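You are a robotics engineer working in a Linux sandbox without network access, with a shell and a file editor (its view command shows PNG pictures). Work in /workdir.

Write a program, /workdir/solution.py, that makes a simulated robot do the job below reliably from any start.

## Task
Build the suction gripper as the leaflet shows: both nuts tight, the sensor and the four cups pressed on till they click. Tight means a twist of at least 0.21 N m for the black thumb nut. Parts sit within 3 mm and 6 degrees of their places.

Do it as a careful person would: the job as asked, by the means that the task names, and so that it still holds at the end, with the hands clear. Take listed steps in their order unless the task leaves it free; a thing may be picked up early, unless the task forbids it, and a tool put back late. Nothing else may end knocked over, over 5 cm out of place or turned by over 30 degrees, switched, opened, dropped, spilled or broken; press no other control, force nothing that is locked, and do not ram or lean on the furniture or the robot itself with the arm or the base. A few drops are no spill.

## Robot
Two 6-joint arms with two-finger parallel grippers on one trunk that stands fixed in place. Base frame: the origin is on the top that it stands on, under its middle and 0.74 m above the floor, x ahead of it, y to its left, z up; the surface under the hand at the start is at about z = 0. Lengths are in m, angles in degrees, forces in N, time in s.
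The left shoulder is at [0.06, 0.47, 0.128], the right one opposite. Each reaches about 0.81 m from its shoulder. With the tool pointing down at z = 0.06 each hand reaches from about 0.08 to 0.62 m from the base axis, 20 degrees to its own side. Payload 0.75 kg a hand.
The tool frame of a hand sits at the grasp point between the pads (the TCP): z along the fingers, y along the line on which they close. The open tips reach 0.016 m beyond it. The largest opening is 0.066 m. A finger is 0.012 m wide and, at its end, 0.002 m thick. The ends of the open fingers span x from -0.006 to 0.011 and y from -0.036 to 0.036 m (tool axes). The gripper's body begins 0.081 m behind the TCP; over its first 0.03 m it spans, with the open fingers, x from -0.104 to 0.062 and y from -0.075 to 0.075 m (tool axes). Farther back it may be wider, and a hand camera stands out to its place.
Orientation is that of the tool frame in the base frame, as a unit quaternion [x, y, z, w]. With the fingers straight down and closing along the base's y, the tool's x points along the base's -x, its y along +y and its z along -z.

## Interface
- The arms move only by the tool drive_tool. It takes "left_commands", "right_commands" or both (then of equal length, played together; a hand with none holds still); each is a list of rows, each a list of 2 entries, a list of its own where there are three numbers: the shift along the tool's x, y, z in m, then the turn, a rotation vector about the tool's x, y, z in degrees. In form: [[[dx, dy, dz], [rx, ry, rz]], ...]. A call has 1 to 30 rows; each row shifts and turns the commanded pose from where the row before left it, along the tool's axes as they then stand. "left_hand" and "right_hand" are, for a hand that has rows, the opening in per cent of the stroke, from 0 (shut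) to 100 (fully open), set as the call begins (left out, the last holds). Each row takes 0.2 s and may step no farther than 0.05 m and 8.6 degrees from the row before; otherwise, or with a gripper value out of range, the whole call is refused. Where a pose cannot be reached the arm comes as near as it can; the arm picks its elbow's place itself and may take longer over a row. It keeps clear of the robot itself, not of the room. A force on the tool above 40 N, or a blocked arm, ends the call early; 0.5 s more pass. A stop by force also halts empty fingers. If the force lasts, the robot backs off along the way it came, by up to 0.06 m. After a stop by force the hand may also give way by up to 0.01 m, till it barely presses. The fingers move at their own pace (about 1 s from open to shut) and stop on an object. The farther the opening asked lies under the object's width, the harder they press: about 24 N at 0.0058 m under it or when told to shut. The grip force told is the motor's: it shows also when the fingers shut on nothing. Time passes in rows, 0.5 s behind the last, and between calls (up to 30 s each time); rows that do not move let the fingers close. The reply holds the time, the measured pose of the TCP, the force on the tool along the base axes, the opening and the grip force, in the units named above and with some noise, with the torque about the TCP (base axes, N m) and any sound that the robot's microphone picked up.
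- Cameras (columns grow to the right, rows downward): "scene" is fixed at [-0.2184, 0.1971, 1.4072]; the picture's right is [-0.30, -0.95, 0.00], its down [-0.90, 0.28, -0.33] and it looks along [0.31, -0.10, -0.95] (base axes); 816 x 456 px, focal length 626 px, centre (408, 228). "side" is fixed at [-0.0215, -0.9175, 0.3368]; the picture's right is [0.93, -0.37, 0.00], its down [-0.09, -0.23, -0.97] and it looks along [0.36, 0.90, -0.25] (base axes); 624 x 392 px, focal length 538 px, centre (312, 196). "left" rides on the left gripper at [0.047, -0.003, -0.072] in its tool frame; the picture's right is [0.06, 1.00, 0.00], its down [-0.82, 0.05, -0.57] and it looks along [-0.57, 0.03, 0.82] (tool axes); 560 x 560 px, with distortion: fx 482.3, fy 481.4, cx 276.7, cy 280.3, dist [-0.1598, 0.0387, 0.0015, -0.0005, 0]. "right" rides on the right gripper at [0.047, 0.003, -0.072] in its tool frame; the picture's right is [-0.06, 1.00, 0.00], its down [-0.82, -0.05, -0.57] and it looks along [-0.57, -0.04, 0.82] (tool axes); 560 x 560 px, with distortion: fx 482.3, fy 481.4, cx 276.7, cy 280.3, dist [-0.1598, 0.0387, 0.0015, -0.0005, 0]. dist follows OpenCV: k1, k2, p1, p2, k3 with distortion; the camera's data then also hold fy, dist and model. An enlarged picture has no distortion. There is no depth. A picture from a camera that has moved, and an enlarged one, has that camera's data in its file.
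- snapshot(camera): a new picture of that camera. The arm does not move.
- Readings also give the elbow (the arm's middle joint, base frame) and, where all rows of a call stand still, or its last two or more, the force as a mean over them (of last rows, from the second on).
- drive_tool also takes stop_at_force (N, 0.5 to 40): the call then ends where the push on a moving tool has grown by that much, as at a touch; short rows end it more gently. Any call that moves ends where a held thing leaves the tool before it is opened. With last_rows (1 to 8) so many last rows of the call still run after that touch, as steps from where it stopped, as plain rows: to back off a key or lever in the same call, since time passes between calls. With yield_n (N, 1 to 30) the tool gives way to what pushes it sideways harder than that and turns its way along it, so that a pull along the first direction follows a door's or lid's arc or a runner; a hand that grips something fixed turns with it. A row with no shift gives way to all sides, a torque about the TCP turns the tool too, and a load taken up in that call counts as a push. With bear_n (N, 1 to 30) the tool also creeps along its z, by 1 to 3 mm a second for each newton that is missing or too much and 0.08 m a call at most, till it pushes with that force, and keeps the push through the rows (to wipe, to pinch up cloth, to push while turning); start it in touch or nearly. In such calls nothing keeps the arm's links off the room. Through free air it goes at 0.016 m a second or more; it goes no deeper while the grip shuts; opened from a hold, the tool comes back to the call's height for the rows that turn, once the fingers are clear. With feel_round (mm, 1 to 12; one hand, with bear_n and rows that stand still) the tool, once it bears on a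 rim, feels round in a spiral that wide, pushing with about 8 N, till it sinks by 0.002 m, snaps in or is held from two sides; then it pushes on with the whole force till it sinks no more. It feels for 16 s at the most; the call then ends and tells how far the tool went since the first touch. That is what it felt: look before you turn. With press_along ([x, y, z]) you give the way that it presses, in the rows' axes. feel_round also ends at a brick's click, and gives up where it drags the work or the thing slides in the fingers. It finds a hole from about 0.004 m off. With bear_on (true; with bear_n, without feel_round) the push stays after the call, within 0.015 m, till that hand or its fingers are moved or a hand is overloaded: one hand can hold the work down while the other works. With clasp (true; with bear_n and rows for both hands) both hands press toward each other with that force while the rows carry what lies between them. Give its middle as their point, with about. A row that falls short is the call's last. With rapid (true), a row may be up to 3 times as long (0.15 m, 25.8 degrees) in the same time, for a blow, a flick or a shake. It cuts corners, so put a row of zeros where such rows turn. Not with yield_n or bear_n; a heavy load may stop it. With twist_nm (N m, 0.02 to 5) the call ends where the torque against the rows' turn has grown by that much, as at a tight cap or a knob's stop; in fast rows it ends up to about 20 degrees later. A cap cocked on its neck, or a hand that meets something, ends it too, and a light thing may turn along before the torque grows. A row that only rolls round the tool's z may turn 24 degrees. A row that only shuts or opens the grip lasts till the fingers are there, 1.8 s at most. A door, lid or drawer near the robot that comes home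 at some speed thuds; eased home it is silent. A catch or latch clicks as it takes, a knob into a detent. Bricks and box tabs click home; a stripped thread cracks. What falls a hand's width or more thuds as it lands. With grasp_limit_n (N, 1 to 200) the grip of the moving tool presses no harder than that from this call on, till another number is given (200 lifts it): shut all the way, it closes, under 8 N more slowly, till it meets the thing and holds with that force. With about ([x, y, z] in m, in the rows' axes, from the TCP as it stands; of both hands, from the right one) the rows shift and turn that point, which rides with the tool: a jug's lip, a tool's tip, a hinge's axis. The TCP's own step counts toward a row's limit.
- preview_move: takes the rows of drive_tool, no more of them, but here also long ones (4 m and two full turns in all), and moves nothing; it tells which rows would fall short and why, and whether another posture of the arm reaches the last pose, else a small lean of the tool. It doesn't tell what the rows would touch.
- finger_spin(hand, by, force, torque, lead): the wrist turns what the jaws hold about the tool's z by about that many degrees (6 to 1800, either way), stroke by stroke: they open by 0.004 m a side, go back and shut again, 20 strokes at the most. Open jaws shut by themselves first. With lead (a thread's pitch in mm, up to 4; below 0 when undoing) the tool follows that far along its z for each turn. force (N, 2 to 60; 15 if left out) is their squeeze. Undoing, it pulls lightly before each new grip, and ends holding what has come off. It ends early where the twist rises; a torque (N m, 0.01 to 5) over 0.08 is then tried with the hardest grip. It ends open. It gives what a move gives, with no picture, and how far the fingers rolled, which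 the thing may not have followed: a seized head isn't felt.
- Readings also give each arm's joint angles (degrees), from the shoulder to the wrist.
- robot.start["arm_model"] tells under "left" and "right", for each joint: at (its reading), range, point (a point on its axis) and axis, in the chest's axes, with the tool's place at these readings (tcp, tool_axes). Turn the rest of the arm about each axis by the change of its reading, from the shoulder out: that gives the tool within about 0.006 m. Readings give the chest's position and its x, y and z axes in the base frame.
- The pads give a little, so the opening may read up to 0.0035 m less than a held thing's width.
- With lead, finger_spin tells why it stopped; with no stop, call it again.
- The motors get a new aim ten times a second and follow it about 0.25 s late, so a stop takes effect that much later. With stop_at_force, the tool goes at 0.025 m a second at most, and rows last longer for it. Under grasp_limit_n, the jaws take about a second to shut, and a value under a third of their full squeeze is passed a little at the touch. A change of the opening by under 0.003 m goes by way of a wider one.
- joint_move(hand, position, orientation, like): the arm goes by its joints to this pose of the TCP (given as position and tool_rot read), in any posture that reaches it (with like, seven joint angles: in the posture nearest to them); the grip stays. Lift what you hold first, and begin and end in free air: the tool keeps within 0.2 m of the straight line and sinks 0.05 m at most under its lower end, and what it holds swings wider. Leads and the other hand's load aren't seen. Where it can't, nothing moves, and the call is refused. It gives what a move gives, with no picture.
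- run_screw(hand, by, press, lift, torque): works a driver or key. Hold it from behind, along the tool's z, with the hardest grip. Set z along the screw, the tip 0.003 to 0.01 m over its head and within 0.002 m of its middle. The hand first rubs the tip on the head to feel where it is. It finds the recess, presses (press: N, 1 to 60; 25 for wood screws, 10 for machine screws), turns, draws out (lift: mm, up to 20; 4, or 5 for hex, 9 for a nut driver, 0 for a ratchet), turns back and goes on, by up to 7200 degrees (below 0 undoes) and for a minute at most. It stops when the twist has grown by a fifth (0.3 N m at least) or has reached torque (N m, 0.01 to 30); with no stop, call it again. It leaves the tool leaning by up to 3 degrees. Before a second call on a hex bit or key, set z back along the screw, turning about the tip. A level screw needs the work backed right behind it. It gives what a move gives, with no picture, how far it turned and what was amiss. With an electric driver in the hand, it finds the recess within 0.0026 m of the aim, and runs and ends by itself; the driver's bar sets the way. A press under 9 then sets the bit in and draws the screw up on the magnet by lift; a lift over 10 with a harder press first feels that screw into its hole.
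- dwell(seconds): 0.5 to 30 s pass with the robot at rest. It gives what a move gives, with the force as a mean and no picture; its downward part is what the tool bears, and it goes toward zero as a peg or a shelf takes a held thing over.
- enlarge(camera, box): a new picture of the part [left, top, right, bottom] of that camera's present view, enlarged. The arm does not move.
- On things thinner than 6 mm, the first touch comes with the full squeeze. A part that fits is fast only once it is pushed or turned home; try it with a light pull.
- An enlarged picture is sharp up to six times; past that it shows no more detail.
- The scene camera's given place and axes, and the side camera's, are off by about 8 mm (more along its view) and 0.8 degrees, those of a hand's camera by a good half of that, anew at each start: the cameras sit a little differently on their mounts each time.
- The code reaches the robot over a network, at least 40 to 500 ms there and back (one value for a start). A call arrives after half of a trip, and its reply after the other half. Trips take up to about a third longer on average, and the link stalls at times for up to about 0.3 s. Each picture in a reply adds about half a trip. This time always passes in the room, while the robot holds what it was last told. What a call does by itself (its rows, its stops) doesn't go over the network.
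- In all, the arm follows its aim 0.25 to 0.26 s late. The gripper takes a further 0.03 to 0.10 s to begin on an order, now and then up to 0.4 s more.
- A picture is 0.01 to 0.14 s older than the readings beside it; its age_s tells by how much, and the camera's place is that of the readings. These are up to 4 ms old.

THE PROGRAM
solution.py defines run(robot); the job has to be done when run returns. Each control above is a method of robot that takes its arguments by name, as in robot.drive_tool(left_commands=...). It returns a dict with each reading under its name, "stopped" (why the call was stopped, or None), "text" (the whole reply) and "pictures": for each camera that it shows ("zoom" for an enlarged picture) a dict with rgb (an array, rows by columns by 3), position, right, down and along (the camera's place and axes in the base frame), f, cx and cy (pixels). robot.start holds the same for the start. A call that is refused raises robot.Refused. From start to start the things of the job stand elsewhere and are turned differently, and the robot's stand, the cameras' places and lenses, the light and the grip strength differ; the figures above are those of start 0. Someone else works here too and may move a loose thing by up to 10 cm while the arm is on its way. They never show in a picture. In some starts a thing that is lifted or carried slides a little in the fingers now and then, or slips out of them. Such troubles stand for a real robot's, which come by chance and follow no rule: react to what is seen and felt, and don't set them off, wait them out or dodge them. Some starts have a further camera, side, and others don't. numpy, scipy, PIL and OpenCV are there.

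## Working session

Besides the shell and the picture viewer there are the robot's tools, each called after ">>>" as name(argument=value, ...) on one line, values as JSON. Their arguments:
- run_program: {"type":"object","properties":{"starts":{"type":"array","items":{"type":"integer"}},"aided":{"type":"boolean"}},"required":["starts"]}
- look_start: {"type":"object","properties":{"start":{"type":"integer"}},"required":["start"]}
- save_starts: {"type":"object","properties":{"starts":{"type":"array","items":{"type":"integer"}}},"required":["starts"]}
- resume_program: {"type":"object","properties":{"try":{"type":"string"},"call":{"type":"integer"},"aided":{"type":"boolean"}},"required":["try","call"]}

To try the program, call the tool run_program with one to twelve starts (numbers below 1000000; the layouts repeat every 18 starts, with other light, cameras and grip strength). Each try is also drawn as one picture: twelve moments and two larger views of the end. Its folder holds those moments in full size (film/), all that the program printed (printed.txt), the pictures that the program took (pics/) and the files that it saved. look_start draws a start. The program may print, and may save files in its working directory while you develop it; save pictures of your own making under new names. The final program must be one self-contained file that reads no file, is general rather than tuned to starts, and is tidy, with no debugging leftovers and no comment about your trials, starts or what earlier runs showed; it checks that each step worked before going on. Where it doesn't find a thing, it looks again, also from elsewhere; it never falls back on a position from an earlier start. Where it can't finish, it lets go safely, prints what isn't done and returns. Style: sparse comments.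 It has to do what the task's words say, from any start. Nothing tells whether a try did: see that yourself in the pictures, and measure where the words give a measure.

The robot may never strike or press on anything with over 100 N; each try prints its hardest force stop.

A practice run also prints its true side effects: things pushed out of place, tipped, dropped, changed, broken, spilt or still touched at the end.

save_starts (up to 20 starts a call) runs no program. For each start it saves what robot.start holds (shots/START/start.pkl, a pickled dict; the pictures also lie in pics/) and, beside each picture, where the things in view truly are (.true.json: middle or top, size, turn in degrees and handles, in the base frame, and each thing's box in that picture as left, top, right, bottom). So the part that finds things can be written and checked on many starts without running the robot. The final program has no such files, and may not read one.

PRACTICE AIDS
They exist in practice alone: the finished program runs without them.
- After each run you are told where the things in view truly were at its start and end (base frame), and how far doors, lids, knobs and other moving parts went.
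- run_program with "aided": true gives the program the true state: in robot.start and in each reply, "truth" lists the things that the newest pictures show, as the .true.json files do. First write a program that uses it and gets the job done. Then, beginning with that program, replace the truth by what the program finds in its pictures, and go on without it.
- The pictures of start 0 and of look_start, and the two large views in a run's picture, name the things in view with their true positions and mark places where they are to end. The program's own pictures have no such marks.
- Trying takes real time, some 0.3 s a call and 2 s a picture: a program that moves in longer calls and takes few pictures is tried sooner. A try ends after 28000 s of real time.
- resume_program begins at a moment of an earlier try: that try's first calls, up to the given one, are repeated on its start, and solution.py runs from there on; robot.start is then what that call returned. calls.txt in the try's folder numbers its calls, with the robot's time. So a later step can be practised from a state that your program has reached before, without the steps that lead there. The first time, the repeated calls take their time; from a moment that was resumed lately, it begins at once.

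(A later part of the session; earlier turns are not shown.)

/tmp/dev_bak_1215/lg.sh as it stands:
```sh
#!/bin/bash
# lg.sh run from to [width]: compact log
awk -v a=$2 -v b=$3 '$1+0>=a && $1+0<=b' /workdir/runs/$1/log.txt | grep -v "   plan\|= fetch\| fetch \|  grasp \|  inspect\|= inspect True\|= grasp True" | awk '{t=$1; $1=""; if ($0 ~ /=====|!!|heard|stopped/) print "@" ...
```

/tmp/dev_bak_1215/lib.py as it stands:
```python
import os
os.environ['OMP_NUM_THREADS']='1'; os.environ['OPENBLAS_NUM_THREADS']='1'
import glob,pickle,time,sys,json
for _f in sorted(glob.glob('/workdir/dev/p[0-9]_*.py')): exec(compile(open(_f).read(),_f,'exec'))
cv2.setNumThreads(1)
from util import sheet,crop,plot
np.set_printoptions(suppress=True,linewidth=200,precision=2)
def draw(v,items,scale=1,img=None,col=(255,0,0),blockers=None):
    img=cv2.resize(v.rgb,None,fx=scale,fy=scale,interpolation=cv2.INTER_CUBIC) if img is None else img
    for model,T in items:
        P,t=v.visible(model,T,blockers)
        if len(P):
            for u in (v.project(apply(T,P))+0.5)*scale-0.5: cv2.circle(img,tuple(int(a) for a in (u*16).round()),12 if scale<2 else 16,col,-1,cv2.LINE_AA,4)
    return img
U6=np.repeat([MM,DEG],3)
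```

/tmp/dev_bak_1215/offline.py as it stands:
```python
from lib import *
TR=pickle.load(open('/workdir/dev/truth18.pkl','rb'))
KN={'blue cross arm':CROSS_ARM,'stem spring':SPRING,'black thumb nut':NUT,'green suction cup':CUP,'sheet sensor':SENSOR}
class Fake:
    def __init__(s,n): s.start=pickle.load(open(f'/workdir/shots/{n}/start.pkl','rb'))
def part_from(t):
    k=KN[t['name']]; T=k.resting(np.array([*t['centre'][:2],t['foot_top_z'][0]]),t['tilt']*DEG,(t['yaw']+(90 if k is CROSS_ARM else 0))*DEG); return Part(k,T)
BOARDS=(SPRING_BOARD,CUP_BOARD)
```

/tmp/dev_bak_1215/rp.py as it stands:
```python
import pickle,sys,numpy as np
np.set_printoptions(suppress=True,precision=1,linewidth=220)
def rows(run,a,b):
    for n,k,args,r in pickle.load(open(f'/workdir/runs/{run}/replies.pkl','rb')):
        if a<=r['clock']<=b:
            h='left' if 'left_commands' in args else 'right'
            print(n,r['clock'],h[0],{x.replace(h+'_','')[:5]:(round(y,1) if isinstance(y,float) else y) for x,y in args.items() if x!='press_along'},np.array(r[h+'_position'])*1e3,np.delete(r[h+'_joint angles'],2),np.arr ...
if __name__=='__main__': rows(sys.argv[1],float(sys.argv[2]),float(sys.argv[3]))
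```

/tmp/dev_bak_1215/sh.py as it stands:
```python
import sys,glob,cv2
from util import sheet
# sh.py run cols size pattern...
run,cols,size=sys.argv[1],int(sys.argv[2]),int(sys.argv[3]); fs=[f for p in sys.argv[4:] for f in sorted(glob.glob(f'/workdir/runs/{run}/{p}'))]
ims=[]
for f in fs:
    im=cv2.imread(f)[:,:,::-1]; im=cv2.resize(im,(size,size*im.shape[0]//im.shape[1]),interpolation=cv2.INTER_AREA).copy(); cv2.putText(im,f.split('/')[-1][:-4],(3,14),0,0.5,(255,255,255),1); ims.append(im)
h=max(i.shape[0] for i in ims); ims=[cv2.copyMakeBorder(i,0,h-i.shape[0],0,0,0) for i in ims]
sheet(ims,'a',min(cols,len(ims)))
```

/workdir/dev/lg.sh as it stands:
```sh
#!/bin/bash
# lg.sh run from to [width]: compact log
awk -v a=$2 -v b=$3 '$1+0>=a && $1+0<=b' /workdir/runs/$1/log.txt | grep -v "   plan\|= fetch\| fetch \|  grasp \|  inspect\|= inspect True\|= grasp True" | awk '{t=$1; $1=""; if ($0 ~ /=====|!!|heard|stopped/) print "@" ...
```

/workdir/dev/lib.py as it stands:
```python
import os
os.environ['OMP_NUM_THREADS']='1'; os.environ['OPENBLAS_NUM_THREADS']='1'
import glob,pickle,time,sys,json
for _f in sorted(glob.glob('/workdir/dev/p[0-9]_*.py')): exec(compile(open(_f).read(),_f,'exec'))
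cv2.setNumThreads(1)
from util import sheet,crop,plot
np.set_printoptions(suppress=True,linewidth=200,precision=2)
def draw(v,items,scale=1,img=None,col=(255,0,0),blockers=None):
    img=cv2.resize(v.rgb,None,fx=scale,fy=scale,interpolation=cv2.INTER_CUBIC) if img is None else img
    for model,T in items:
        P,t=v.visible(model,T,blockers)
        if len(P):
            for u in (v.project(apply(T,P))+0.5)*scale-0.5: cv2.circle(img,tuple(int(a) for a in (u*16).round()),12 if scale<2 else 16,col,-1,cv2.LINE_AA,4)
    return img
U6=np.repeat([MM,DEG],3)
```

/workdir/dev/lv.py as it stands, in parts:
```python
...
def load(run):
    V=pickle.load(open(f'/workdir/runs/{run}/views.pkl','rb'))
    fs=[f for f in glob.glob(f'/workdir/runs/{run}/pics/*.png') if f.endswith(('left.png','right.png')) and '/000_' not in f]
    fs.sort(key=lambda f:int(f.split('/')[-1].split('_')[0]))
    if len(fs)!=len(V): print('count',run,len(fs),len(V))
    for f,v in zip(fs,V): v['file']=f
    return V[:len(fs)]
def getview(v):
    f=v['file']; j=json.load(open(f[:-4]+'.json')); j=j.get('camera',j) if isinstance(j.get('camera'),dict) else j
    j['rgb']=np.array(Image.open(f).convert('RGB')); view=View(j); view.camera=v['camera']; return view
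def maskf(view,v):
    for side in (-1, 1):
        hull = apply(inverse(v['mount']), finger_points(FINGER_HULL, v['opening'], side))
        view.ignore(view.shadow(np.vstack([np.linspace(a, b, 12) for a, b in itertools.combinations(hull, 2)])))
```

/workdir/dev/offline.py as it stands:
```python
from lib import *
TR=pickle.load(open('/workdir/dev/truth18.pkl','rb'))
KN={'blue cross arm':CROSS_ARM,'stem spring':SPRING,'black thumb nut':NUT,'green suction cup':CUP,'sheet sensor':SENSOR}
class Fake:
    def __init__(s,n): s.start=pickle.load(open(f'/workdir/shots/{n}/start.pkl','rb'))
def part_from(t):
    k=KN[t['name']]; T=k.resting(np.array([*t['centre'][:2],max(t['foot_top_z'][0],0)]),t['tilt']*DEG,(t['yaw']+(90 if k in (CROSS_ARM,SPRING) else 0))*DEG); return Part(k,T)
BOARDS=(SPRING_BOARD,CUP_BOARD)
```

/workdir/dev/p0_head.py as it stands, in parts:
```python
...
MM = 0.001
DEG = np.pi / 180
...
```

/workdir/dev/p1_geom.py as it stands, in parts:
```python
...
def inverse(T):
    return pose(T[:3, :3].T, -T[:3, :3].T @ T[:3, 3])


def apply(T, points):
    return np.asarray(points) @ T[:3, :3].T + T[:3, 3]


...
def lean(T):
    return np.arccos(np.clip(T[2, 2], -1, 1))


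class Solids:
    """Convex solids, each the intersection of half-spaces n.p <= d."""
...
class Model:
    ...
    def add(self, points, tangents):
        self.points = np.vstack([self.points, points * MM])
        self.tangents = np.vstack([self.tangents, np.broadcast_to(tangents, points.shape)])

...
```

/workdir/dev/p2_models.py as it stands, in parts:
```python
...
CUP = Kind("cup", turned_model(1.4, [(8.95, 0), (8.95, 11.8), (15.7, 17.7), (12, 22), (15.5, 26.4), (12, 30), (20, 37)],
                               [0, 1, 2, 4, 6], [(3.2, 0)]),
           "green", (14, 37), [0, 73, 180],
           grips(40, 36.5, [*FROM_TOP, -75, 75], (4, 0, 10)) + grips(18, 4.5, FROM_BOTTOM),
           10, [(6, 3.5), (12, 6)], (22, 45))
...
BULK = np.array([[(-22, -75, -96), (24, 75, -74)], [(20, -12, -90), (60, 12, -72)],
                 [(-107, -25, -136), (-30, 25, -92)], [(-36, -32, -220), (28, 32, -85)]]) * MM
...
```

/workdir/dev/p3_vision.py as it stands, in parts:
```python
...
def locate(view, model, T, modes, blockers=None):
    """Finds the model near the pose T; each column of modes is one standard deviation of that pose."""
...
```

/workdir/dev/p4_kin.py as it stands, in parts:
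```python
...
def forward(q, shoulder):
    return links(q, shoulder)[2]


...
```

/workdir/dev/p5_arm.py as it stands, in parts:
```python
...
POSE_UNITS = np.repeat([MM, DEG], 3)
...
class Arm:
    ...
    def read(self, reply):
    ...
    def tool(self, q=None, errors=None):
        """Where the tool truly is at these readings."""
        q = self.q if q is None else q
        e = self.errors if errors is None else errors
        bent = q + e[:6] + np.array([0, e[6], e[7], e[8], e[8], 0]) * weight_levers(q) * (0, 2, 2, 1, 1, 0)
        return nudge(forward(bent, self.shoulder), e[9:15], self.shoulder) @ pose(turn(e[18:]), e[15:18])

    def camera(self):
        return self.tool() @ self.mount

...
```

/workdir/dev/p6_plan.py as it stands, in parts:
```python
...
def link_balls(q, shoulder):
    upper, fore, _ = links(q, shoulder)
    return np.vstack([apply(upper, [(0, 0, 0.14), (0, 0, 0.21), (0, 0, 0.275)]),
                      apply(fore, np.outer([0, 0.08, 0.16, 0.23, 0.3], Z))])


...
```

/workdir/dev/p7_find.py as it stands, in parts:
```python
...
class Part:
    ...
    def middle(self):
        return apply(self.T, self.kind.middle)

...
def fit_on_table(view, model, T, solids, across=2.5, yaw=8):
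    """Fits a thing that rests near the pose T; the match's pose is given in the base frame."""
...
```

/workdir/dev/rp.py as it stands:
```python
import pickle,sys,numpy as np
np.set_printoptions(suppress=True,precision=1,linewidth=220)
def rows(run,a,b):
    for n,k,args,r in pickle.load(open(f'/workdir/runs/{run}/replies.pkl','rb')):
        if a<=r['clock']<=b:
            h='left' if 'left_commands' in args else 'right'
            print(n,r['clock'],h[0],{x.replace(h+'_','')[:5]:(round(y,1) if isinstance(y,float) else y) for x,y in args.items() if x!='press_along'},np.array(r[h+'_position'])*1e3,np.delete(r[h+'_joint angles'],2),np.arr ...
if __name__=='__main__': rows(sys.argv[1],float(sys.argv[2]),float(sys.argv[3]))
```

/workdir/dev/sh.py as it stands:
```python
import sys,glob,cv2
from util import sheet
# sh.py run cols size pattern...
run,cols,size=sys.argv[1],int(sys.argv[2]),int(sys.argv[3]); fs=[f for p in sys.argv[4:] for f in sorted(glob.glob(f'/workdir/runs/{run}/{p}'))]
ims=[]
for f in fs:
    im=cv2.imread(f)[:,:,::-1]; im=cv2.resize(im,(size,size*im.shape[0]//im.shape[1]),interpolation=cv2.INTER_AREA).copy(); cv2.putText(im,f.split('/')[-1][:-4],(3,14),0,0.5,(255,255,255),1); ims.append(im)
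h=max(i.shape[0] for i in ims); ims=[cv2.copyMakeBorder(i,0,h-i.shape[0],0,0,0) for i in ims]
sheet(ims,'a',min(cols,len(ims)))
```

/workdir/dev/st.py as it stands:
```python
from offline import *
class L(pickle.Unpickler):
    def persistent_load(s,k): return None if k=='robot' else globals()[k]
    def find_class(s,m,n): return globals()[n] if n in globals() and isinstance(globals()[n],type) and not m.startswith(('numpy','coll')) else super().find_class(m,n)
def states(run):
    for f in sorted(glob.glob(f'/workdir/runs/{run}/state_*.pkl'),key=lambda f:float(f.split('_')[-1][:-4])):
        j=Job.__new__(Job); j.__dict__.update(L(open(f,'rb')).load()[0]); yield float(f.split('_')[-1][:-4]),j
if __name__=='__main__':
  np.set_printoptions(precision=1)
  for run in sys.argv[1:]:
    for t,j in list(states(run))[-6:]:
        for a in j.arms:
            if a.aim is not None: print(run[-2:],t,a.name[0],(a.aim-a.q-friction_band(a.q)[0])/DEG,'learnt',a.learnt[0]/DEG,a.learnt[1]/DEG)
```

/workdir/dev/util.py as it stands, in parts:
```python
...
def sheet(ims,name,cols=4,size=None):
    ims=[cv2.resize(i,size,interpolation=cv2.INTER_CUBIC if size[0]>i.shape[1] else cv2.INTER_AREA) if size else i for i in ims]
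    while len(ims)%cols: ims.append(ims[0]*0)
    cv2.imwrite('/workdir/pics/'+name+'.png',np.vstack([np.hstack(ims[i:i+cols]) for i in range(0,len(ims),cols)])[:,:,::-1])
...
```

```bash
cd /workdir/dev; ./lg.sh 026_start40 190 330 1200; ./lg.sh 026_start40 1740 1860 2500;  python3 rp.py 026_start40 1755 1780; ./lg.sh 026_start40 1975 2180 2500; ls /workdir/runs/026_start40/pics | wc -l
```

```text
@203.0 ===== seat:cross arm[-70. 0.] call 68; move_aside cup@[149. -100. 19.] l0; ih M(0.67,82,0,) [0.2 0.6 -0.2 -0.9 0.1 -0.2]; held 37.7 [0.4 0.6 0.2 -0.9 0.1 -0.2]; set_aside right; put <right grip -10 cost 0.0 tilt 10 at [431. -400. 46.] l0>; ih M(0.72,82,0,) [-0. -0.1 0. 0.1 0. 0.]; = move_aside True 7s; = plan (cross arm@[182. 222. 27.] l1, <left grip -25 cost 0.1 tilt 26 at [190. 217. 20.] l1>, None) 1s; = plan (cross arm@[186. 225. 31.] l0, <left grip -25 cost 0.1 tilt 25 at [194. 220. 24.] l0>, None) 1s; ih M(0.76,102,13,) [-0.1 3.6 0.2 0. 0.1 0.1]; held 29.2 [-0.1 3.6 0.1 0. 0.7 0.1]; fit left seat:cross arm[-70. 0.]; ih M(0.75,102,13,) [-0.1 -0.2 0.1 0.6 -0. 0.2]; ob M(0.50,269,9); sk [-0.7 -0.6 12.2] l2.6; se [0.1 0.5 15.1] l2.5; ih M(0.75,102,13,) [-0. 0. 0. -0. -0.1 -0.]; ob M(0.52,113,4); sk [-1.3 0.8 0.8] l1.8; se [0.2 -1.3 7.8] l1.7; sk [-1.3 1.2 -7.4] l0.3; sk [-1.2 0.8 -27.7] l0.8; review seat:cross arm[-70. 0.]; ob M(0.51,1013,2); measure M(0.62,344,1,) [-0.2 0.6 0.5 0.8 0.1 0.6];
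@327.2 ===== seat:cross arm[70. 0.] call 127; = plan (cross arm@[40. 113. 29.] l2, <left grip -25 cost 0.3 tilt 23 at [64. 109. 23.] l2>, None) 1s;


@1740.0 ===== seat:cup[70. 68.] call 703; = plan (cup@[129. -28. 18.] l0, <left grip 10 cost 0.1 tilt 10 at [130. -30. 47.] l0>, None) 8s; = plan (cup@[129. -28. 19.] l0, <left grip 10 cost 0.1 tilt 10 at [130. -31. 47.] l0>, None) 5s;@1777.0 !! grasp Trouble('the fingers did not close on it') ['grasp:1882']; recover; find_body; ob M(0.55,773,2); = plan (cup@[425. -400. 18.] l0, <right grip 20 cost 0.1 tilt 20 at [425. -400. 47.] l0>, None) 9s; = plan (cup@[424. -404. 18.] l0, <right grip 20 cost 0.1 tilt 20 at [424. -404. 47.] l0>, None) 2s; ih M(0.57,178,1,) [-0.1 1.1 -0.4 -1.6 0.1 0.6]; held 37.7 [-0.7 1.1 -0.9 -1.6 -0.1 0.6]; fit right seat:cup[70. 68.]; ih M(0.50,178,1,) [0.1 -0. 0. -0. 0.1 0.]; ob M(0.44,393,4); sk [-1.7 -1.4 11.9] l2.1; se [-0.1 -0.2 14.3] l2.3; ih M(0.51,177,1,) [-0. 0. 0. 0. -0. -0.]; ob M(0.46,343,2); sk [0.1 -0.2 1.] l1.0; se [0.3 -0.3 5.1] l1.5; sk [0.1 0.4 -5.2] l0.6;@1847.5 heard snap; sk [0.6 0.6 -9.1] l0.3;
@1853.6 ===== seat:cup[70. -68.] call 754; = plan (cup@[285. -177. 30.] l0, <right grip 20 cost 0.1 tilt 20 at [286. -177. 59.] l0>, None) 8s;

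706 1761.9 l {'comma': 13, 'hand': 84.8} [130.  -38.7  97.4] [83.2 24.4 82.2 -3.  59.7  6.6] [  1. -12.   1.] 55.8  
708 1763.8 l {'comma': 3} [127.3 -37.1  84.6] [83.2 23.6 86.5 -2.5 54.   7.1] [  2. -12.  -1.] 55.8  
709 1765.3 l {'comma': 4} [129.4 -37.7  77.5] [83.2 24.4 86.5 -3.  53.5  7. ] [-0.  4.  2.] 55.8  
710 1767.4 l {'comma': 7} [129.1 -38.4  59.7] [83.1 26.4 86.5 -2.8 52.6  6.8] [ 0. -0.  4.] 55.8  
711 1768.5 l {'comma': 1} [128.3 -36.6  56.4] [83.1 26.5 87.2 -2.6 52.1  6.3] [ 2. -7.  1.] 55.8  
712 1769.3 l {'comma': 1} [128.  -36.4  55.3] [83.1 26.4 87.4 -2.6 51.7  6.3] [-0.  0. -0.] 55.8  
713 1770.2 l {'comma': 1} [128.8 -38.3  57.1] [83.1 26.4 87.1 -2.7 51.7  6.3] [ 0. -1. -1.] 55.8  
714 1771.0 l {'comma': 1} [128.4 -36.8  56.9] [83.1 26.4 87.1 -2.6 52.2  6.3] [ 0.  4. -1.] 55.8  
715 1772.3 l {'comma': 3, 'grasp': 200, 'hand': 0.0} [129.8 -36.5  59. ] [83.1 26.3 86.9 -3.  52.6  6.4] [ 0.  3. -1.] 0.0  
716 1774.0 l {'comma': 2, 'hand': 84.8} [129.6 -36.5  59. ] [83.1 26.3 86.9 -3.  52.6  6.4] [ 1. -2.  1.] 56.1  
717 1777.0 l {'comma': 11} [129.4 -35.1  99.6] [83.1 21.6 86.9 -2.8 54.3  5.8] [ 0. -6. -2.] 56.1  
718 1778.0 l {'comma': 1, 'hand': 97.1} [130.4 -35.  100.4] [83.1 21.5 86.9 -3.1 54.2  6. ] [ 1. -9. -1.] 64.3  
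719 1778.9 r {'comma': 1, 'hand': 100.0} [ 296.8 -422.1  291.7] [ 11.7 -21.3  99.3  -0.2 101.5  -0.1] [-0. -0.  1.] 66.0  

@1975.5 ===== seat:cup[-71. 69.] call 809; = plan (cup@[129. -28. 19.] l0, <right grip 10 cost 0.1 tilt 10 at [131. -28. 47.] l0>, None) 6s; = plan (cup@[126. -37. 15.] l76, <right grip -75 cost 2.4 tilt 1 at [139. -34. 29.] l76>, <right grip -75 cost 0.1 tilt 2 at [434. -409. 30.] l73 way 1.0>) 36s;@1991.0 !! travel Trouble('no free way for the right arm') ['travel:1544', 'route:1194']; recover; find_body; ob M(0.57,1098,4); = plan (cup@[126. -37. 15.] l76, <right grip -75 cost 2.3 tilt 1 at [139. -34. 29.] l76>, <right grip -75 cost 0.1 tilt 2 at [434. -409. 30.] l73 way 1.0>) 38s; = plan (cup@[126. -37. 15.] l76, <right grip -75 cost 2.3 tilt 1 at [139. -34. 29.] l76>, <right grip -75 cost 0.1 tilt 2 at [434. -409. 30.] l73 way 1.0>) 40s;@2074.6 !! travel Trouble('no free way for the right arm') ['travel:1544', 'route:1194']; recover; find_body; ob M(0.59,681,3); = plan (cup@[126. -37. 15.] l76, <right grip -75 cost 2.7 tilt 1 at [139. -34. 29.] l76>, <right grip -75 cost 0.1 tilt 2 at [434. -409. 30.] l73 way 1.0>) 38s; = plan (cup@[126. -37. 15.] l75, None, None) 38s; make_room cup@[126. -37. 15.] l75;@2165.7 !! make_room Trouble('no room to take it') ['make_room:1849']; recover;

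372
```

```bash
cd /workdir/dev; python3 - <<'E'
import pickle,numpy as np
np.set_printoptions(suppress=True,precision=1,linewidth=200)
V=pickle.load(open('/workdir/runs/026_start40/views.pkl','rb'))
for v in V:
    if 1740<v['clock']<1790: print(v['call'],v['clock'],v['arm'],[(t['name'],np.array(t.get('centre',t.get('top')))*1e3) for t in v['truth'] if 'cup' in t['name']])
E
ls /workdir/runs/026_start40/pics | tail -75 | head -40 | tr '\n' ' '; sed -n 700,725p /workdir/runs/026_start40/calls.txt | cut -c1-120
```

```text
705 1751.0 left [('green suction cup', array([137., -29.,  19.])), ('green suction cup', array([ 292., -181.,   31.])), ('green suction cup', array([ 428., -407.,   19.])), ('green suction cup', array([ 374., -164.,   31.])), ('cup board', array([ 280., -220.,   13.]))]
707 1761.9 left [('green suction cup', array([137., -29.,  19.])), ('green suction cup', array([ 292., -181.,   31.])), ('green suction cup', array([ 428., -407.,   19.])), ('green suction cup', array([ 374., -164.,   31.])), ('cup board', array([ 280., -220.,   13.]))]
721 1782.5 left [('green suction cup', array([134., -37.,  16.])), ('green suction cup', array([ 292., -181.,   31.])), ('green suction cup', array([ 428., -407.,   19.])), ('green suction cup', array([ 374., -164.,   31.]))]
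753_left.png 759_left.json 759_left.png 762_left.json 762_left.png 764_left.json 764_left.png 778_left.json 778_left.png 783_right.json 783_right.png 785_right.json 785_right.png 792_right.json 792_right.png 795_right.json 795_right.png 800_right.json 800_right.png 814_right.json 814_right.png 816_right.json 816_right.png 823_right.json 823_right.png 826_right.json 826_right.png 831_right.json 831_right.png 841_right.json 841_right.png 843_right.json 843_right.png 849_right.json 849_right.png 851_right.json 851_right.png 854_right.json 854_right.png 870_right.json 700 1731.5 s drive_tool
701 1738.1 s drive_tool
702 1738.2 s snapshot
703 1740.0 s dwell
704 1751.0 s drive_tool
705 1751.2 s snapshot
706 1761.9 s drive_tool
707 1762.1 s snapshot
708 1763.8 s drive_tool
709 1765.3 s drive_tool
710 1767.4 s drive_tool
711 1768.5 s drive_tool
712 1769.3 s drive_tool
713 1770.2 s drive_tool
714 1771.0 s drive_tool
715 1772.3 s drive_tool
716 1774.0 s drive_tool
717 1777.0 s drive_tool
718 1778.0 s drive_tool
719 1778.9 s drive_tool
720 1782.5 s drive_tool
721 1782.7 s snapshot
722 1797.2 s drive_tool
723 1798.2 s joint_move
724 1800.4 s drive_tool
725 1800.6 s snapshot
```

```bash
cd /workdir/dev; ls /workdir/runs/026_start40/pics | grep png | sort -n | awk -F_ '$1>=700 && $1<=760' | tr '\n' ' '; python3 sh.py 026_start40 3 520 'pics/70[4-9]_*.png' 'pics/72[0-2]_*.png'
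```

```text
700_left.png 702_left.png 708_left.png 711_left.png 721_right.png 725_left.png 727_left.png 733_left.png 735_left.png 738_left.png 749_left.png 751_left.png 753_left.png 759_left.png 
```

View /workdir/pics/a.png

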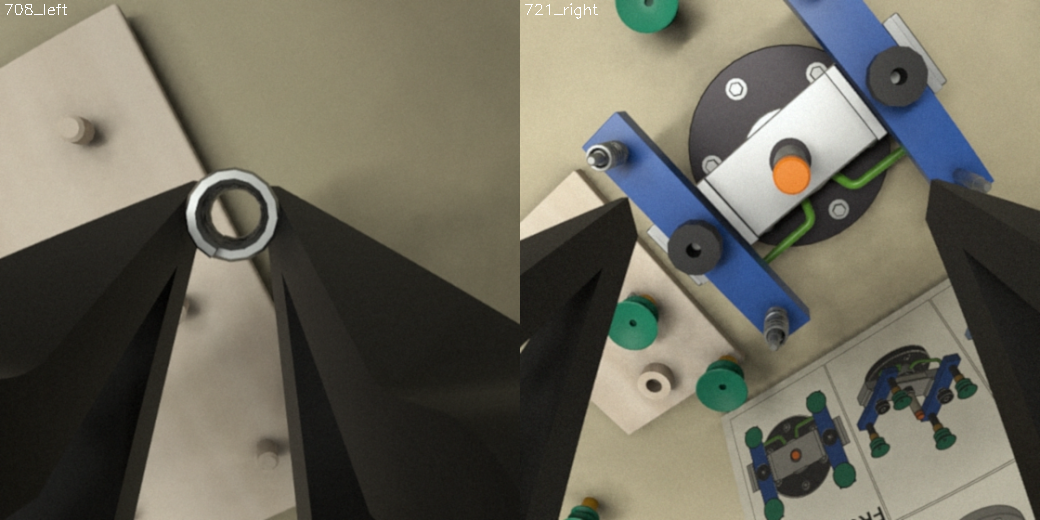

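```bash
cd /workdir/dev; cat lv.py; python3 - <<'E'
from lv import *
import inspect
E
```

```text
from lib import *
from PIL import Image
def load(run):
    V=pickle.load(open(f'/workdir/runs/{run}/views.pkl','rb'))
    fs=[f for f in glob.glob(f'/workdir/runs/{run}/pics/*.png') if f.endswith(('left.png','right.png')) and '/000_' not in f]
    fs.sort(key=lambda f:int(f.split('/')[-1].split('_')[0]))
    if len(fs)!=len(V): print('count',run,len(fs),len(V))
    for f,v in zip(fs,V): v['file']=f
    return V[:len(fs)]
def getview(v):
    f=v['file']; j=json.load(open(f[:-4]+'.json')); j=j.get('camera',j) if isinstance(j.get('camera'),dict) else j
    j['rgb']=np.array(Image.open(f).convert('RGB')); view=View(j); view.camera=v['camera']; return view
def maskf(view,v):
    for side in (-1, 1):
        hull = apply(inverse(v['mount']), finger_points(FINGER_HULL, v['opening'], side))
        view.ignore(view.shadow(np.vstack([np.linspace(a, b, 12) for a, b in itertools.combinations(hull, 2)])))
```

```bash
cd /workdir/dev; cat > sv.py <<'E'
# sv.py run t0 t1 cols size: sheet of hand views between two clocks
from lv import *
from util import sheet
run,a,b,cols,size=sys.argv[1],float(sys.argv[2]),float(sys.argv[3]),int(sys.argv[4]),int(sys.argv[5])
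ims=[]
for v in load(run):
    if a<=v['clock']<=b:
        im=cv2.resize(np.array(Image.open(v['file']).convert('RGB')),(size,size),interpolation=cv2.INTER_AREA); cv2.putText(im,f"{v['clock']} {v['arm']}",(3,14),0,0.5,(255,255,255),1); ims.append(im)
sheet(ims,'a',min(cols,len(ims)))
E
python3 sv.py 026_start40 1745 1785 3 500
```

```text
(no output)
```

View /workdir/pics/a.png

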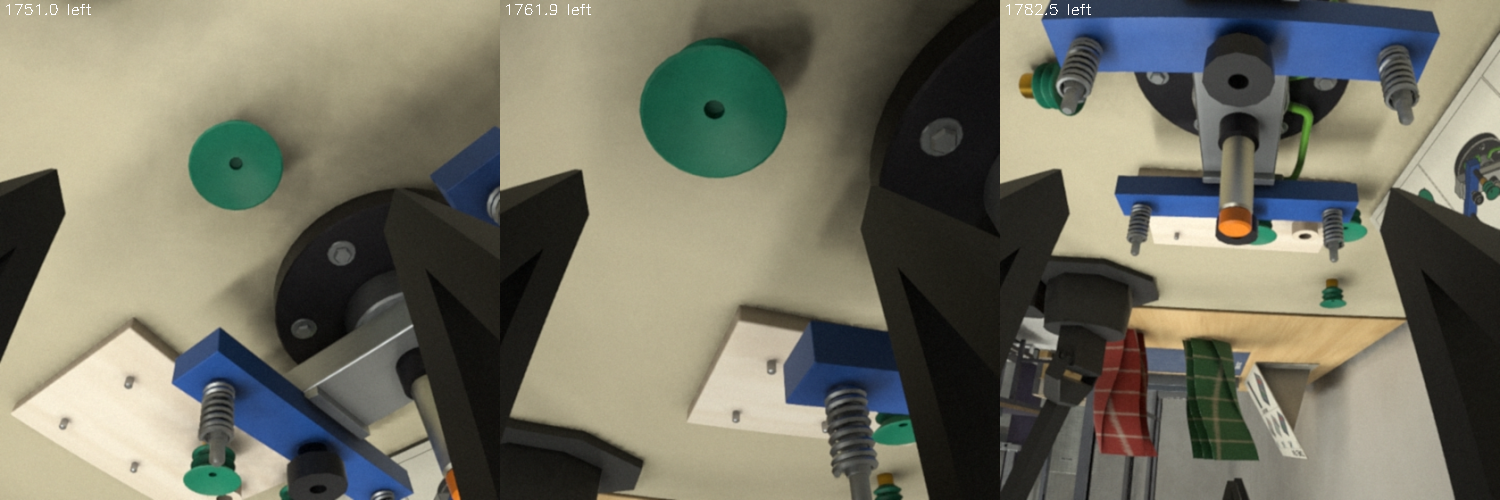

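```bash
cd /workdir/dev; cat > t10.py <<'E'
from st import *
from lv import load,getview,maskf
np.set_printoptions(suppress=True,precision=1,linewidth=200)
run='026_start40'
j=[j for t,j in states(run) if abs(t-1740)<1][0]
arm=j.arms[0]
V=[v for v in load(run) if 1745<v['clock']<1770]
part=min(j.loose,key=lambda p:np.linalg.norm(p.middle()-(0.129,-0.028,0.02)))
R={n:r for n,k,a,r in pickle.load(open(f'/workdir/runs/{run}/replies.pkl','rb'))}
for v in V:
    view=getview(v); maskf(view,v)
    m=fit_on_table(view,CUP.model,part.T,Solids(),2.5,4); print(m.support,m.x@m.x,m.T[:3,3]/MM,lean(m.T)/DEG)
    tc=inverse(view.camera); modes=np.kron(np.eye(2),tc[:3,:3])*[4,4,6,1.5,1.5,4]*POSE_UNITS
    m2=locate(view,CUP.model,tc@part.T,modes,Solids()); T=view.camera@m2.T; print('  free z',m2.support,T[:3,3]/MM)
for n in range(708,717):
    arm.read(R[n]); t=arm.tool(); print(n,apply(t,np.array([4,0,10])*MM)/MM,'lip in tool',apply(inverse(t),apply(m.T,37*MM*Z))/MM, apply(inverse(t),apply(T,37*MM*Z))/MM)
E
python3 t10.py; grep -h "held 3[67]\." /workdir/runs/02[46]*/log.txt | awk '{$1="";print}' | head -70
```

```text
0.7147785632679092 0.08567322378443529 [129.1 -28.5   0.1] 0.026139199950593356
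  free z 0.7148527751650073 [129.1 -28.5   0.2]
0.6917446173923726 0.1933378443107919 [129.3 -27.4  -0.4] 0.2470382526382636
  free z 0.6917159559280065 [129.3 -27.4  -0.4]
708 [128.3 -27.5  63.9] lip in tool [ 9.7  1.3 36.7] [ 9.7  1.3 36.7]
709 [130.6 -27.9  56.9] lip in tool [ 9.  -1.  29.7] [ 9.  -1.  29.7]
710 [130.3 -28.1  39.3] lip in tool [ 5.5 -0.7 12.5] [ 5.5 -0.7 12.5]
711 [129.5 -26.3  36. ] lip in tool [ 2.9 -0.3  9.6] [ 2.9 -0.3  9.6]
712 [129.2 -26.2  35. ] lip in tool [ 2.6 -0.1  8.6] [ 2.6 -0.1  8.6]
713 [130.1 -28.1  36.7] lip in tool [ 4.9 -0.4  9.9] [ 4.9 -0.4  9.9]
714 [129.6 -26.4  36.6] lip in tool [ 3.2 -0.3 10.1] [ 3.2 -0.3 10.1]
715 [131.  -26.1  38.6] lip in tool [ 3.6 -1.9 12.1] [ 3.6 -1.9 12.1]
716 [130.9 -26.1  38.6] lip in tool [ 3.6 -1.7 12.1] [ 3.6 -1.7 12.1]
 held 37.7 [-0.6 0. 0.3 -0.2 0.2 0.1]
 held 37.9 [-0.7 -0.2 -0. 0.2 -0.4 0. ]
 held 37.8 [ 0.1 0.1 0.5 -0.2 -0.4 -0. ]
 held 37.9 [ 0.5 -0. 1.4 -0.1 0.7 -0. ]
 held 37.8 [ 0.7 0.3 -0.6 -0.6 1. 0. ]
 held 37.6 [-0.9 -0.1 -0.6 0. 0.1 0. ]
 held 37.8 [-0.7 -0.1 -0.5 0. -1. 0. ]
 held 37.8 [ 0.1 -0. -0. -0.1 -0.2 -0. ]
 held 37.8 [-0.4 -0.1 -0.7 -0. 0.2 0. ]
 held 37.7 [-1.1 0.2 -0.7 -0.4 -0.8 -0. ]
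 held 37.5 [ 0. 1.2 -2.3 -1.5 -0.6 -0.3]
 held 37.6 [-0.9 -0.1 0.5 0. -0.1 0. ]
 held 37.6 [ 0.1 0.5 -1. -0.8 -0.1 0.1]
 held 37.8 [-1. 0.1 -1. -0.1 -0.4 -0. ]
 held 37.7 [ 0.4 0.6 0.2 -0.9 0.1 -0.2]
 held 37.7 [-0.7 1.1 -0.9 -1.6 -0.1 0.6]
 held 37.7 [-0.3 0.7 0.1 -1. 0.1 0.4]
 held 37.7 [-0.6 0.3 0.3 -0.5 0.1 0.1]
 held 37.8 [-0.2 -0.1 -0.5 0. 0.3 0. ]
 held 37.8 [ 0.1 0.2 -0.9 -0.3 -0.1 0. ]
 held 37.8 [-0.4 -0.4 -1.8 0.5 -0.2 -0.2]
 held 37.8 [ 0.3 0. 1. -0.1 0.3 0.1]
 held 37.8 [-1.3 -0.1 0.5 0.3 -1. -0.2]
 held 37.8 [ 0.1 0.1 -0.4 -0.2 0.3 0. ]
 held 37.8 [-1.5 0.4 -0.6 -0.6 -0.9 0.1]
 held 37.7 [ 0. 0.1 -0.7 -0. 0.8 0. ]
 held 37.7 [-1.2 -0.4 -0.3 0.4 0.3 -0.2]
 held 37.7 [-2.5 1. 0.3 -1.6 -0.7 0.6]
 held 37.8 [-0. -0.4 -1.3 0.7 -0.2 -0.3]
 held 37.8 [-0.5 0.3 -0.5 -0.5 0. 0.1]
 held 37.9 [-0.9 0.1 0.5 -0.3 -0. 0.1]
 held 37.9 [-0.4 0.4 0.3 -0.7 -0.1 0.1]
 held 37.9 [ 0.3 -0.2 0.4 0.1 0.4 -0. ]
 held 37.0 [-2.5 -2.6 -2.8 3.3 -0.5 -0.5]
 held 37.6 [-0.1 1.1 -1. -1.6 -0.3 0.3]
 held 37.6 [-1.2 -0.6 0.6 0.9 -0.6 -0.3]
```

```bash
cd /workdir/dev; grep -n '!!\|=====\|^ *[0-9.]* *loose' /workdir/runs/026_start52/log.txt | cut -c1-420 | head -40; python3 - <<'E'
import pickle
R=pickle.load(open('/workdir/runs/026_start52/replies.pkl','rb'))
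print(set(k for r in R for k in r[3]))
E
```

```text
10: 174.5   loose cross arm@[263. 146.  28.] lean 0 cross arm@[311. 206.  28.] lean 0 cup@[ 411. -309.   30.] lean 0 cup@[ 275. -400.   18.] lean 0 cup@[385.  18.  18.] lean 0 cup@[ 191. -330.   18.] lean 0 sensor@[431. -92.  33.] lean 1 spring@[213. 296.  14.] lean 1 spring@[256. 238.   7.] lean 89 spring@[367.  90.  14.] lean 1 spring@[418. 290.  14.] lean 1 thumb nut@[476. 316.  11.] lean 0 thumb nut@[332. 414.  1
12: 206.1   ===== seat:cross arm[-70.   0.] call 74
51: 357.4   ===== seat:cross arm[70.  0.] call 123
78: 415.2   ===== seat:thumb nut[-70.   0.] call 152
177: 808.0   ===== seat:thumb nut[70.  0.] call 314
252:1024.2   ===== seat:sensor[0. 0.] call 442
277:1081.2   ===== seat:spring[-71.  69.] call 474
309:1170.7   ===== seat:spring[-70. -67.] call 512
345:1265.9   ===== seat:spring[70. 68.] call 556
385:1364.2   ===== seat:spring[ 70. -68.] call 602
429:1501.4   ===== seat:cup[70. 68.] call 656
455:1561.7   ===== seat:cup[ 70. -68.] call 685
480:1614.1   ===== seat:cup[-70. -67.] call 714
505:1679.9   ===== seat:cup[-71.  69.] call 753
526:1732.8      !! grasp Trouble('something is in the way of the fingers') ['grasp:1878']
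538:1784.1      !! grasp Trouble('something is in the way of the fingers') ['grasp:1878']
541:1792.5       !! travel Trouble('the right arm did not arrive') ['travel:1546']
553:1836.5      !! grasp Trouble('something is in the way of the fingers') ['grasp:1878']
556:1845.0       !! travel Trouble('the right arm did not arrive') ['travel:1546']
568:1889.1      !! grasp Trouble('something is in the way of the fingers') ['grasp:1878']
580:1939.2      !! grasp Trouble('something is in the way of the fingers') ['grasp:1878']
581:1939.2   !! build Hopeless('cup: something is in the way of the fingers') ['build:1764', 'complete:2272', 'complete:1784']
{'left_torque', 'left_mean force', 'right_torque', "left joints allow a turn about the tool's z of", 'the right tool went since the first touch', 'chest position', 'stopped in row 3 (right hand)', 'stopped', 'right_finger_force', 'right hand out of reach, approached as far as the arm can', 'right_tool_rot', 'the left tool went since the first touch', 'right_mean force', 'left_finger_force', 'left_joint angles', 'right_elbow', 'right_joint angles', 'stopped in row 3 (left hand)', 'left_elbow', 'right_opening', 'right_force', 'chest axes', 'right_position', 'left_force', 'left_position', 'stopped in row 7 (right hand)', 'left_tool_rot', 'heard', 'clock', "right joints allow a turn about the tool's z of", 'stopped in row 6 (left hand)', 'left_opening'}
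```

```bash
cd /workdir/dev; ./lg.sh 026_start52 1679 1800 2500; python3 rp.py 026_start52 1700 1795 | cut -c1-170; python3 - <<'E'
import pickle,glob
for f in sorted(glob.glob('/workdir/runs/02[46]*/replies.pkl')):
    R=pickle.load(open(f,'rb'))
    for n,k,a,r in R:
        for x in r:
            if 'out of reach' in x or 'clear' in x: 
                h=x.split()[0]; print(f[14:25],n,r['clock'],x[:22],str(r[x])[:170],r[h+'_joint angles'])
E
```

```text
@1679.9 ===== seat:cup[-71. 69.] call 753; = plan (cup@[191. -330. 18.] l0, <right grip 20 cost 0.6 tilt 20 at [191. -330. 47.] l0>, None) 1s; = plan (cup@[193. -331. 19.] l0, <right grip 20 cost 0.6 tilt 20 at [192. -331. 47.] l0>, None) 1s; = grasp False 0s; = plan (cup@[193. -331. 19.] l0, <right grip 20 cost 0.6 tilt 20 at [192. -331. 47.] l0>, None) 1s; = inspect False 2s; = plan (cup@[247. -402. 16.] l69, <right grip 30 cost 1.6 tilt 39 at [229. -383. 27.] l69>, None) 1s; = plan (cup@[247. -403. 16.] l70, <right grip 30 cost 1.6 tilt 40 at [229. -384. 27.] l70>, None) 1s;@1732.8 !! grasp Trouble('something is in the way of the fingers') ['grasp:1878']; recover; find_body; ob M(0.64,673,2); = plan (cup@[247. -403. 16.] l70, <right grip 30 cost 1.6 tilt 40 at [229. -384. 27.] l70>, None) 1s; = plan (cup@[248. -402. 16.] l70, <right grip 30 cost 1.6 tilt 40 at [229. -383. 27.] l70>, None) 1s;@1784.1 !! grasp Trouble('something is in the way of the fingers') ['grasp:1878']; recover; find_body;@1792.5 !! travel Trouble('the right arm did not arrive') ['travel:1546']; recover; find_body; ob M(0.65,682,1); = plan (cup@[248. -402. 16.] l70, <right grip 30 cost 1.6 tilt 40 at [229. -383. 27.] l70>, None) 1s;

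758 1701.1 r {'comma': 25, 'hand': 100.0} [ 183.1 -354.4  134.4] [ 43.3 -31.3 137.1  -0.1  78.5  -3.1] [5. 4. 3.] 65.7  
760 1706.7 r {'comma': 6, 'hand': 100.0} [ 228.2 -418.5  129.2] [ 17.2 -29.  136.7  -0.1  77.1  -2.2] [-5. -1. -1.] 65.7  
762 1713.6 r {'comma': 20, 'hand': 100.0} [ 265.8 -439.4  123.3] [   3.2  -23.6  134.     5.7   72.1 -108.5] [0. 0. 3.] 65.7  
764 1720.4 r {'comma': 16, 'hand': 84.8} [ 230.7 -386.9   67.8] [ 65.5 -13.5 149.3 -40.6  68.6 -44.5] [ 1. -0.  3.] 55.9  
766 1722.3 r {'comma': 3} [ 231.8 -386.    58.9] [ 65.4 -14.5 151.8 -42.4  64.1 -42.4] [ 3.  6. -2.] 55.9  
767 1724.2 r {'comma': 6} [ 231.8 -386.4   48.3] [ 64.9 -11.2 151.8 -42.7  62.6 -41.4] [-3. -4.  1.] 55.9  
768 1726.4 r {'comma': 7} [ 231.2 -385.7   39.5] [ 64.5  -8.7 151.7 -42.7  61.  -40.1] [-3. -3.  2.] 55.9  
769 1727.3 r {'comma': 1} [ 231.3 -385.6   39.5] [ 64.5  -8.7 151.7 -42.7  61.  -40.1] [-2. -2.  1.] 55.9  
770 1728.2 r {'comma': 1} [ 231.4 -385.5   39.5] [ 64.5  -8.7 151.7 -42.7  61.  -40.1] [-2. -3.  1.] 55.9  
771 1729.2 r {'comma': 1} [ 231.4 -385.4   39.5] [ 64.5  -8.7 151.7 -42.7  61.  -40.1] [-2. -2.  2.] 55.9  
772 1730.1 r {'comma': 1} [ 231.5 -385.3   39.5] [ 64.5  -8.7 151.6 -42.8  61.  -40.1] [-2. -1.  2.] 55.9  
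773 1732.8 r {'comma': 10} [ 231.4 -389.3   93.9] [ 66.7 -24.4 151.1 -41.9  70.2 -48.9] [ 1. -0. -6.] 55.9  
774 1734.0 l {'comma': 1, 'hand': 97.3} [295.6 421.5 291.3] [ 11.5 -21.4  99.5   0.2 101.6  -0.9] [-1. -1. -1.] 64.2  
775 1735.5 r {'comma': 1, 'hand': 96.8} [ 231.7 -389.4   94.4] [ 66.6 -24.4 151.  -41.9  70.3 -49.1] [-0.  0. -2.] 63.8  
776 1741.8 r {'comma': 26} [ 301.3 -427.5  301.4] [  9.5 -19.6  96.    0.7 104.2  -1.7] [-5. -0. -6.] 63.8  
777 1742.8 r {'hand': 'left', 'posit': [0.29433469779201166, 0.4217092604242848, 0.29613348398766554], 'orien': [0.10821059309995751, 0.9940520441853933, -0.0027693420417
778 1746.3 l {'comma': 14, 'hand': 100.0} [236.3  31.2 216.3] [ 67.2  11.3  79.2   2.4  73.3 -28.6] [-3.  8. -3.] 64.2  
780 1752.0 l {'comma': 15} [299.5 421.8 290.2] [ 11.5 -20.6  99.   -0.2 101.6  -0.4] [ 5. -1.  2.] 64.2  
781 1753.0 r {'hand': 'right', 'posit': [0.29973033056256154, -0.42764444492602827, 0.306328766817589], 'orien': [-0.09874210966306039, 0.9950869908024066, 0.006144658363
782 1755.3 r {'comma': 8, 'hand': 100.0} [ 231.8 -419.8  130. ] [ 17.2 -29.2 136.6  -0.9  76.3  -2.4] [4. 1. 3.] 63.8  
784 1761.8 r {'comma': 20, 'hand': 100.0} [ 268.5 -439.9  121.7] [   2.8  -23.3  134.2    6.    71.1 -108.6] [ 1. -1.  4.] 63.8  
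786 1768.6 r {'comma': 17, 'hand': 84.8} [ 232.7 -384.7   66.1] [ 65.1 -13.2 149.2 -40.8  67.7 -44.7] [1. 1. 5.] 55.9  
788 1770.5 r {'comma': 3} [ 233.7 -383.3   56.3] [ 65.5 -14.  152.  -43.5  62.9 -41.8] [ 4.  6. -1.] 55.9  
789 1772.4 r {'comma': 5} [ 234.4 -385.6   46.7] [ 64.7 -10.9 152.  -43.8  61.6 -40.4] [-2. -2.  1.] 55.9  
790 1773.3 r {'comma': 1} [ 233.3 -385.3   49. ] [ 65.2 -11.4 152.  -43.6  62.4 -40.3] [ 3.  2. -5.] 55.9  
791 1774.4 r {'comma': 1} [ 232.6 -386.3   49.2] [ 65.6 -11.6 152.3 -43.8  62.4 -39.4] [2. 3. 2.] 55.9  
792 1775.3 r {'comma': 1} [ 231.3 -386.4   47.6] [ 65.9 -11.6 152.6 -43.8  62.1 -39.1] [3. 3. 1.] 55.9  
793 1777.4 r {'comma': 7} [ 232.7 -386.9   41.6] [ 64.9 -10.1 152.6 -44.   60.6 -39.5] [-3. -3.  2.] 55.9  
794 1778.3 r {'comma': 1} [ 232.7 -386.7   41.6] [ 64.9 -10.1 152.6 -44.   60.6 -39.5] [-3. -3.  2.] 55.9  
795 1779.3 r {'comma': 1} [ 234.4 -386.    41.9] [ 64.7 -10.  152.6 -44.6  60.4 -39.2] [-2. -2.  3.] 55.9  
796 1780.2 r {'comma': 1} [ 234.5 -385.9   41.9] [ 64.7 -10.  152.6 -44.7  60.4 -39.2] [-2. -2.  3.] 55.9  
797 1781.1 r {'comma': 1} [ 234.5 -385.9   41.9] [ 64.7 -10.  152.6 -44.7  60.4 -39.2] [-1. -2.  3.] 55.9  
798 1784.1 r {'comma': 11} [ 240.6 -381.9   99.9] [ 67.6 -24.  150.8 -45.5  69.6 -47.1] [ 1.  1. -4.] 55.9  
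799 1785.0 l {'comma': 1, 'hand': 100.0} [296.8 423.  290.6] [ 11.4 -21.   99.3  -0.2 101.9  -0.4] [ 1. -0. -0.] 64.2  
800 1786.5 r {'comma': 1, 'hand': 96.8} [ 240.8 -382.1  100.2] [ 67.4 -24.  150.7 -45.5  69.6 -47.2] [ 1. -0.  1.] 63.8  
801 1792.5 r {'comma': 25} [ 302.8 -414.1  308.1] [ 12.5 -19.4  94.5   0.6 104.2   0.7] [-5. -0. -6.] 63.8  
802 1793.4 l {'comma': 1, 'hand': 100.0} [296.6 423.1 290.8] [ 11.4 -21.1  99.3  -0.2 101.9  -0.4] [1. 0. 0.] 64.2  
803 1794.7 r {'comma': 1, 'hand': 100.0} [ 303.  -414.1  308.4] [ 12.4 -19.3  94.4   0.7 104.2   0.7] [-1.  0. -0.] 63.8  
024_start18 789 1604.1 right hand out of reac row 1 (row 1: the arm can't take that pose from this posture; short by 0.0 m and 4.0 degrees) [32.1, 32.9, 0.0, 76.5, 59.4, 86.2, 69.5]
026_start46 700 1434.5 right hand out of reac row 1 (row 1: the arm can't take that pose from this posture; short by 0.0 m and 3.0 degrees) [68.2, 38.8, 0.0, 51.7, -10.1, 60.5, 24.4]
026_start52 768 1726.4 right hand out of reac row 7 (row 7: the arm would meet the robot's body; short by 0.003 m and 0.0 degrees) [64.5, -8.7, 0.0, 151.7, -42.7, 61.0, -40.1]
026_start52 794 1778.3 right hand out of reac row 1 (row 1: the arm would meet the robot's body; short by 0.004 m and 0.0 degrees) [64.9, -10.1, 0.0, 152.6, -44.0, 60.6, -39.5]
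026_start52 796 1780.2 right hand out of reac row 1 (row 1: the arm would meet the robot's body; short by 0.006 m and 1.0 degrees) [64.7, -10.0, 0.0, 152.6, -44.7, 60.4, -39.2]
026_start52 797 1781.1 right hand out of reac row 1 (row 1: the arm would meet the robot's body; short by 0.005 m and 1.0 degrees) [64.7, -10.0, 0.0, 152.6, -44.7, 60.4, -39.2]
026_start52 819 1830.7 right hand out of reac row 1 (row 1: the arm would meet the robot's body; short by 0.003 m and 0.0 degrees) [64.7, -9.7, 0.0, 152.4, -43.6, 60.8, -39.7]
026_start52 843 1882.5 right hand out of reac row 4 (row 4: the arm would meet the robot's body; short by 0.003 m and 0.0 degrees) [64.5, -9.9, 0.0, 152.5, -43.7, 60.6, -40.2]
026_start53 681 1426.9 right hand out of reac row 1 (row 1: the arm can't take that pose from this posture; short by 0.0 m and 3.0 degrees) [45.7, 40.2, 0.0, 48.0, 23.1, 74.6, -55.3]
```

```bash
cd /workdir/dev; cat > t11.py <<'E'
from st import *
np.set_printoptions(suppress=True,precision=1,linewidth=200)
sh=np.array([0.06,-0.47,0.128])
def selfgap(q,sh):
    tool=forward(q,sh); balls=link_balls(q,sh)
    col=np.array([sh*(1,1,0)+(0,0,z) for z in (0.03,0.08,0.128,0.17)])
    pts=np.vstack([col,balls[:3]]); local=apply(inverse(tool),pts).T
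    outside=np.maximum(np.maximum(BULK[:,0,:,None]-local,local-BULK[:,1,:,None]),0)
    d=np.sqrt(np.square(outside).sum(1))
    return d, np.linalg.norm(balls[-1]-pts,axis=1)
q=np.array([64.5,-8.7,151.7,-42.7,61,-40.1])*DEG*np.array([1,1,1,1,1,1])
d,w=selfgap(q,sh); print(d/MM,w/MM, forward(q,sh)[:3,3])
# all visited postures
rows=[]
for f in sorted(glob.glob('/workdir/runs/02[146]*/replies.pkl')):
    for n,k,a,r in pickle.load(open(f,'rb')):
        for h,s in(('left',1),('right',-1)):
            if h+'_commands' in a:
                q=np.delete(r[h+'_joint angles'],2)*DEG*np.array([-s,1,1,-s,1,-s])
                if q[2]>125*DEG:
                    d,w=selfgap(q,np.array([0.06,0.47*s,0.128])); rows.append((d[:,:4].min()/MM,d[:,4:].min()/MM,w.min()/MM,f[14:25],n,(q/DEG).round()))
for key in (0,1,2):
    seen=set()
    for r in sorted(rows,key=lambda r:r[key]):
        if r[3] not in seen and len(seen)<5: seen.add(r[3]); print(key,np.round(r[:3]),*r[3:])
E
python3 t11.py
```

```text
[[119.2 106.9 107.2 115.6 187.1 247.8 307.7]
 [188.9 174.3 170.7 176.4 227.7 277.  329.5]
 [168.7 158.9 162.  170.7 233.2 287.6 343.2]
 [160.4 150.7 149.8 150.  185.9 221.  266. ]] [254.  225.  204.9 195.5 227.1 266.5 312.9] [ 0.2 -0.4  0. ]
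0 [ 91. 166. 180.] 026_start52 871 [ 68. -26. 152. -44.  70. -48.]
0 [ 99. 186. 184.] 024_start37 338 [-14. -28. 151.  -2.  54.  53.]
0 [101. 187. 203.] 024_start30 827 [ 27. -32. 147.   2.  66.  -7.]
0 [103. 187. 205.] 021_start12 902 [ 25. -30. 146.   5.  67. -12.]
0 [103. 192. 197.] 021_start9/ 797 [-24. -32. 148.  -5.  63.   9.]
1 [126. 149. 267.] 024_start24 304 [  67.  -27.  133.   15.   95. -151.]
1 [ 92. 166. 181.] 026_start52 850 [ 67. -26. 152. -44.  70. -49.]
1 [117. 175. 255.] 024_start37 645 [-17. -28. 136. -10.  79. -68.]
1 [109. 178. 229.] 021_start9/ 878 [-79. -17. 143.  -0.  76.   1.]
1 [111. 178. 232.] 026_start45 584 [-80. -16. 142.   0.  76.   2.]
2 [104. 194. 179.] 026_start46 167 [ 11. -31. 152.  -5.  54.  -9.]
2 [ 91. 166. 180.] 026_start52 871 [ 68. -26. 152. -44.  70. -48.]
2 [ 99. 186. 184.] 024_start37 338 [-14. -28. 151.  -2.  54.  53.]
2 [124. 202. 190.] 026_start32 323 [-11. -27. 150.  -0.  49.   5.]
2 [103. 192. 197.] 021_start9/ 797 [-24. -32. 148.  -5.  63.   9.]
```

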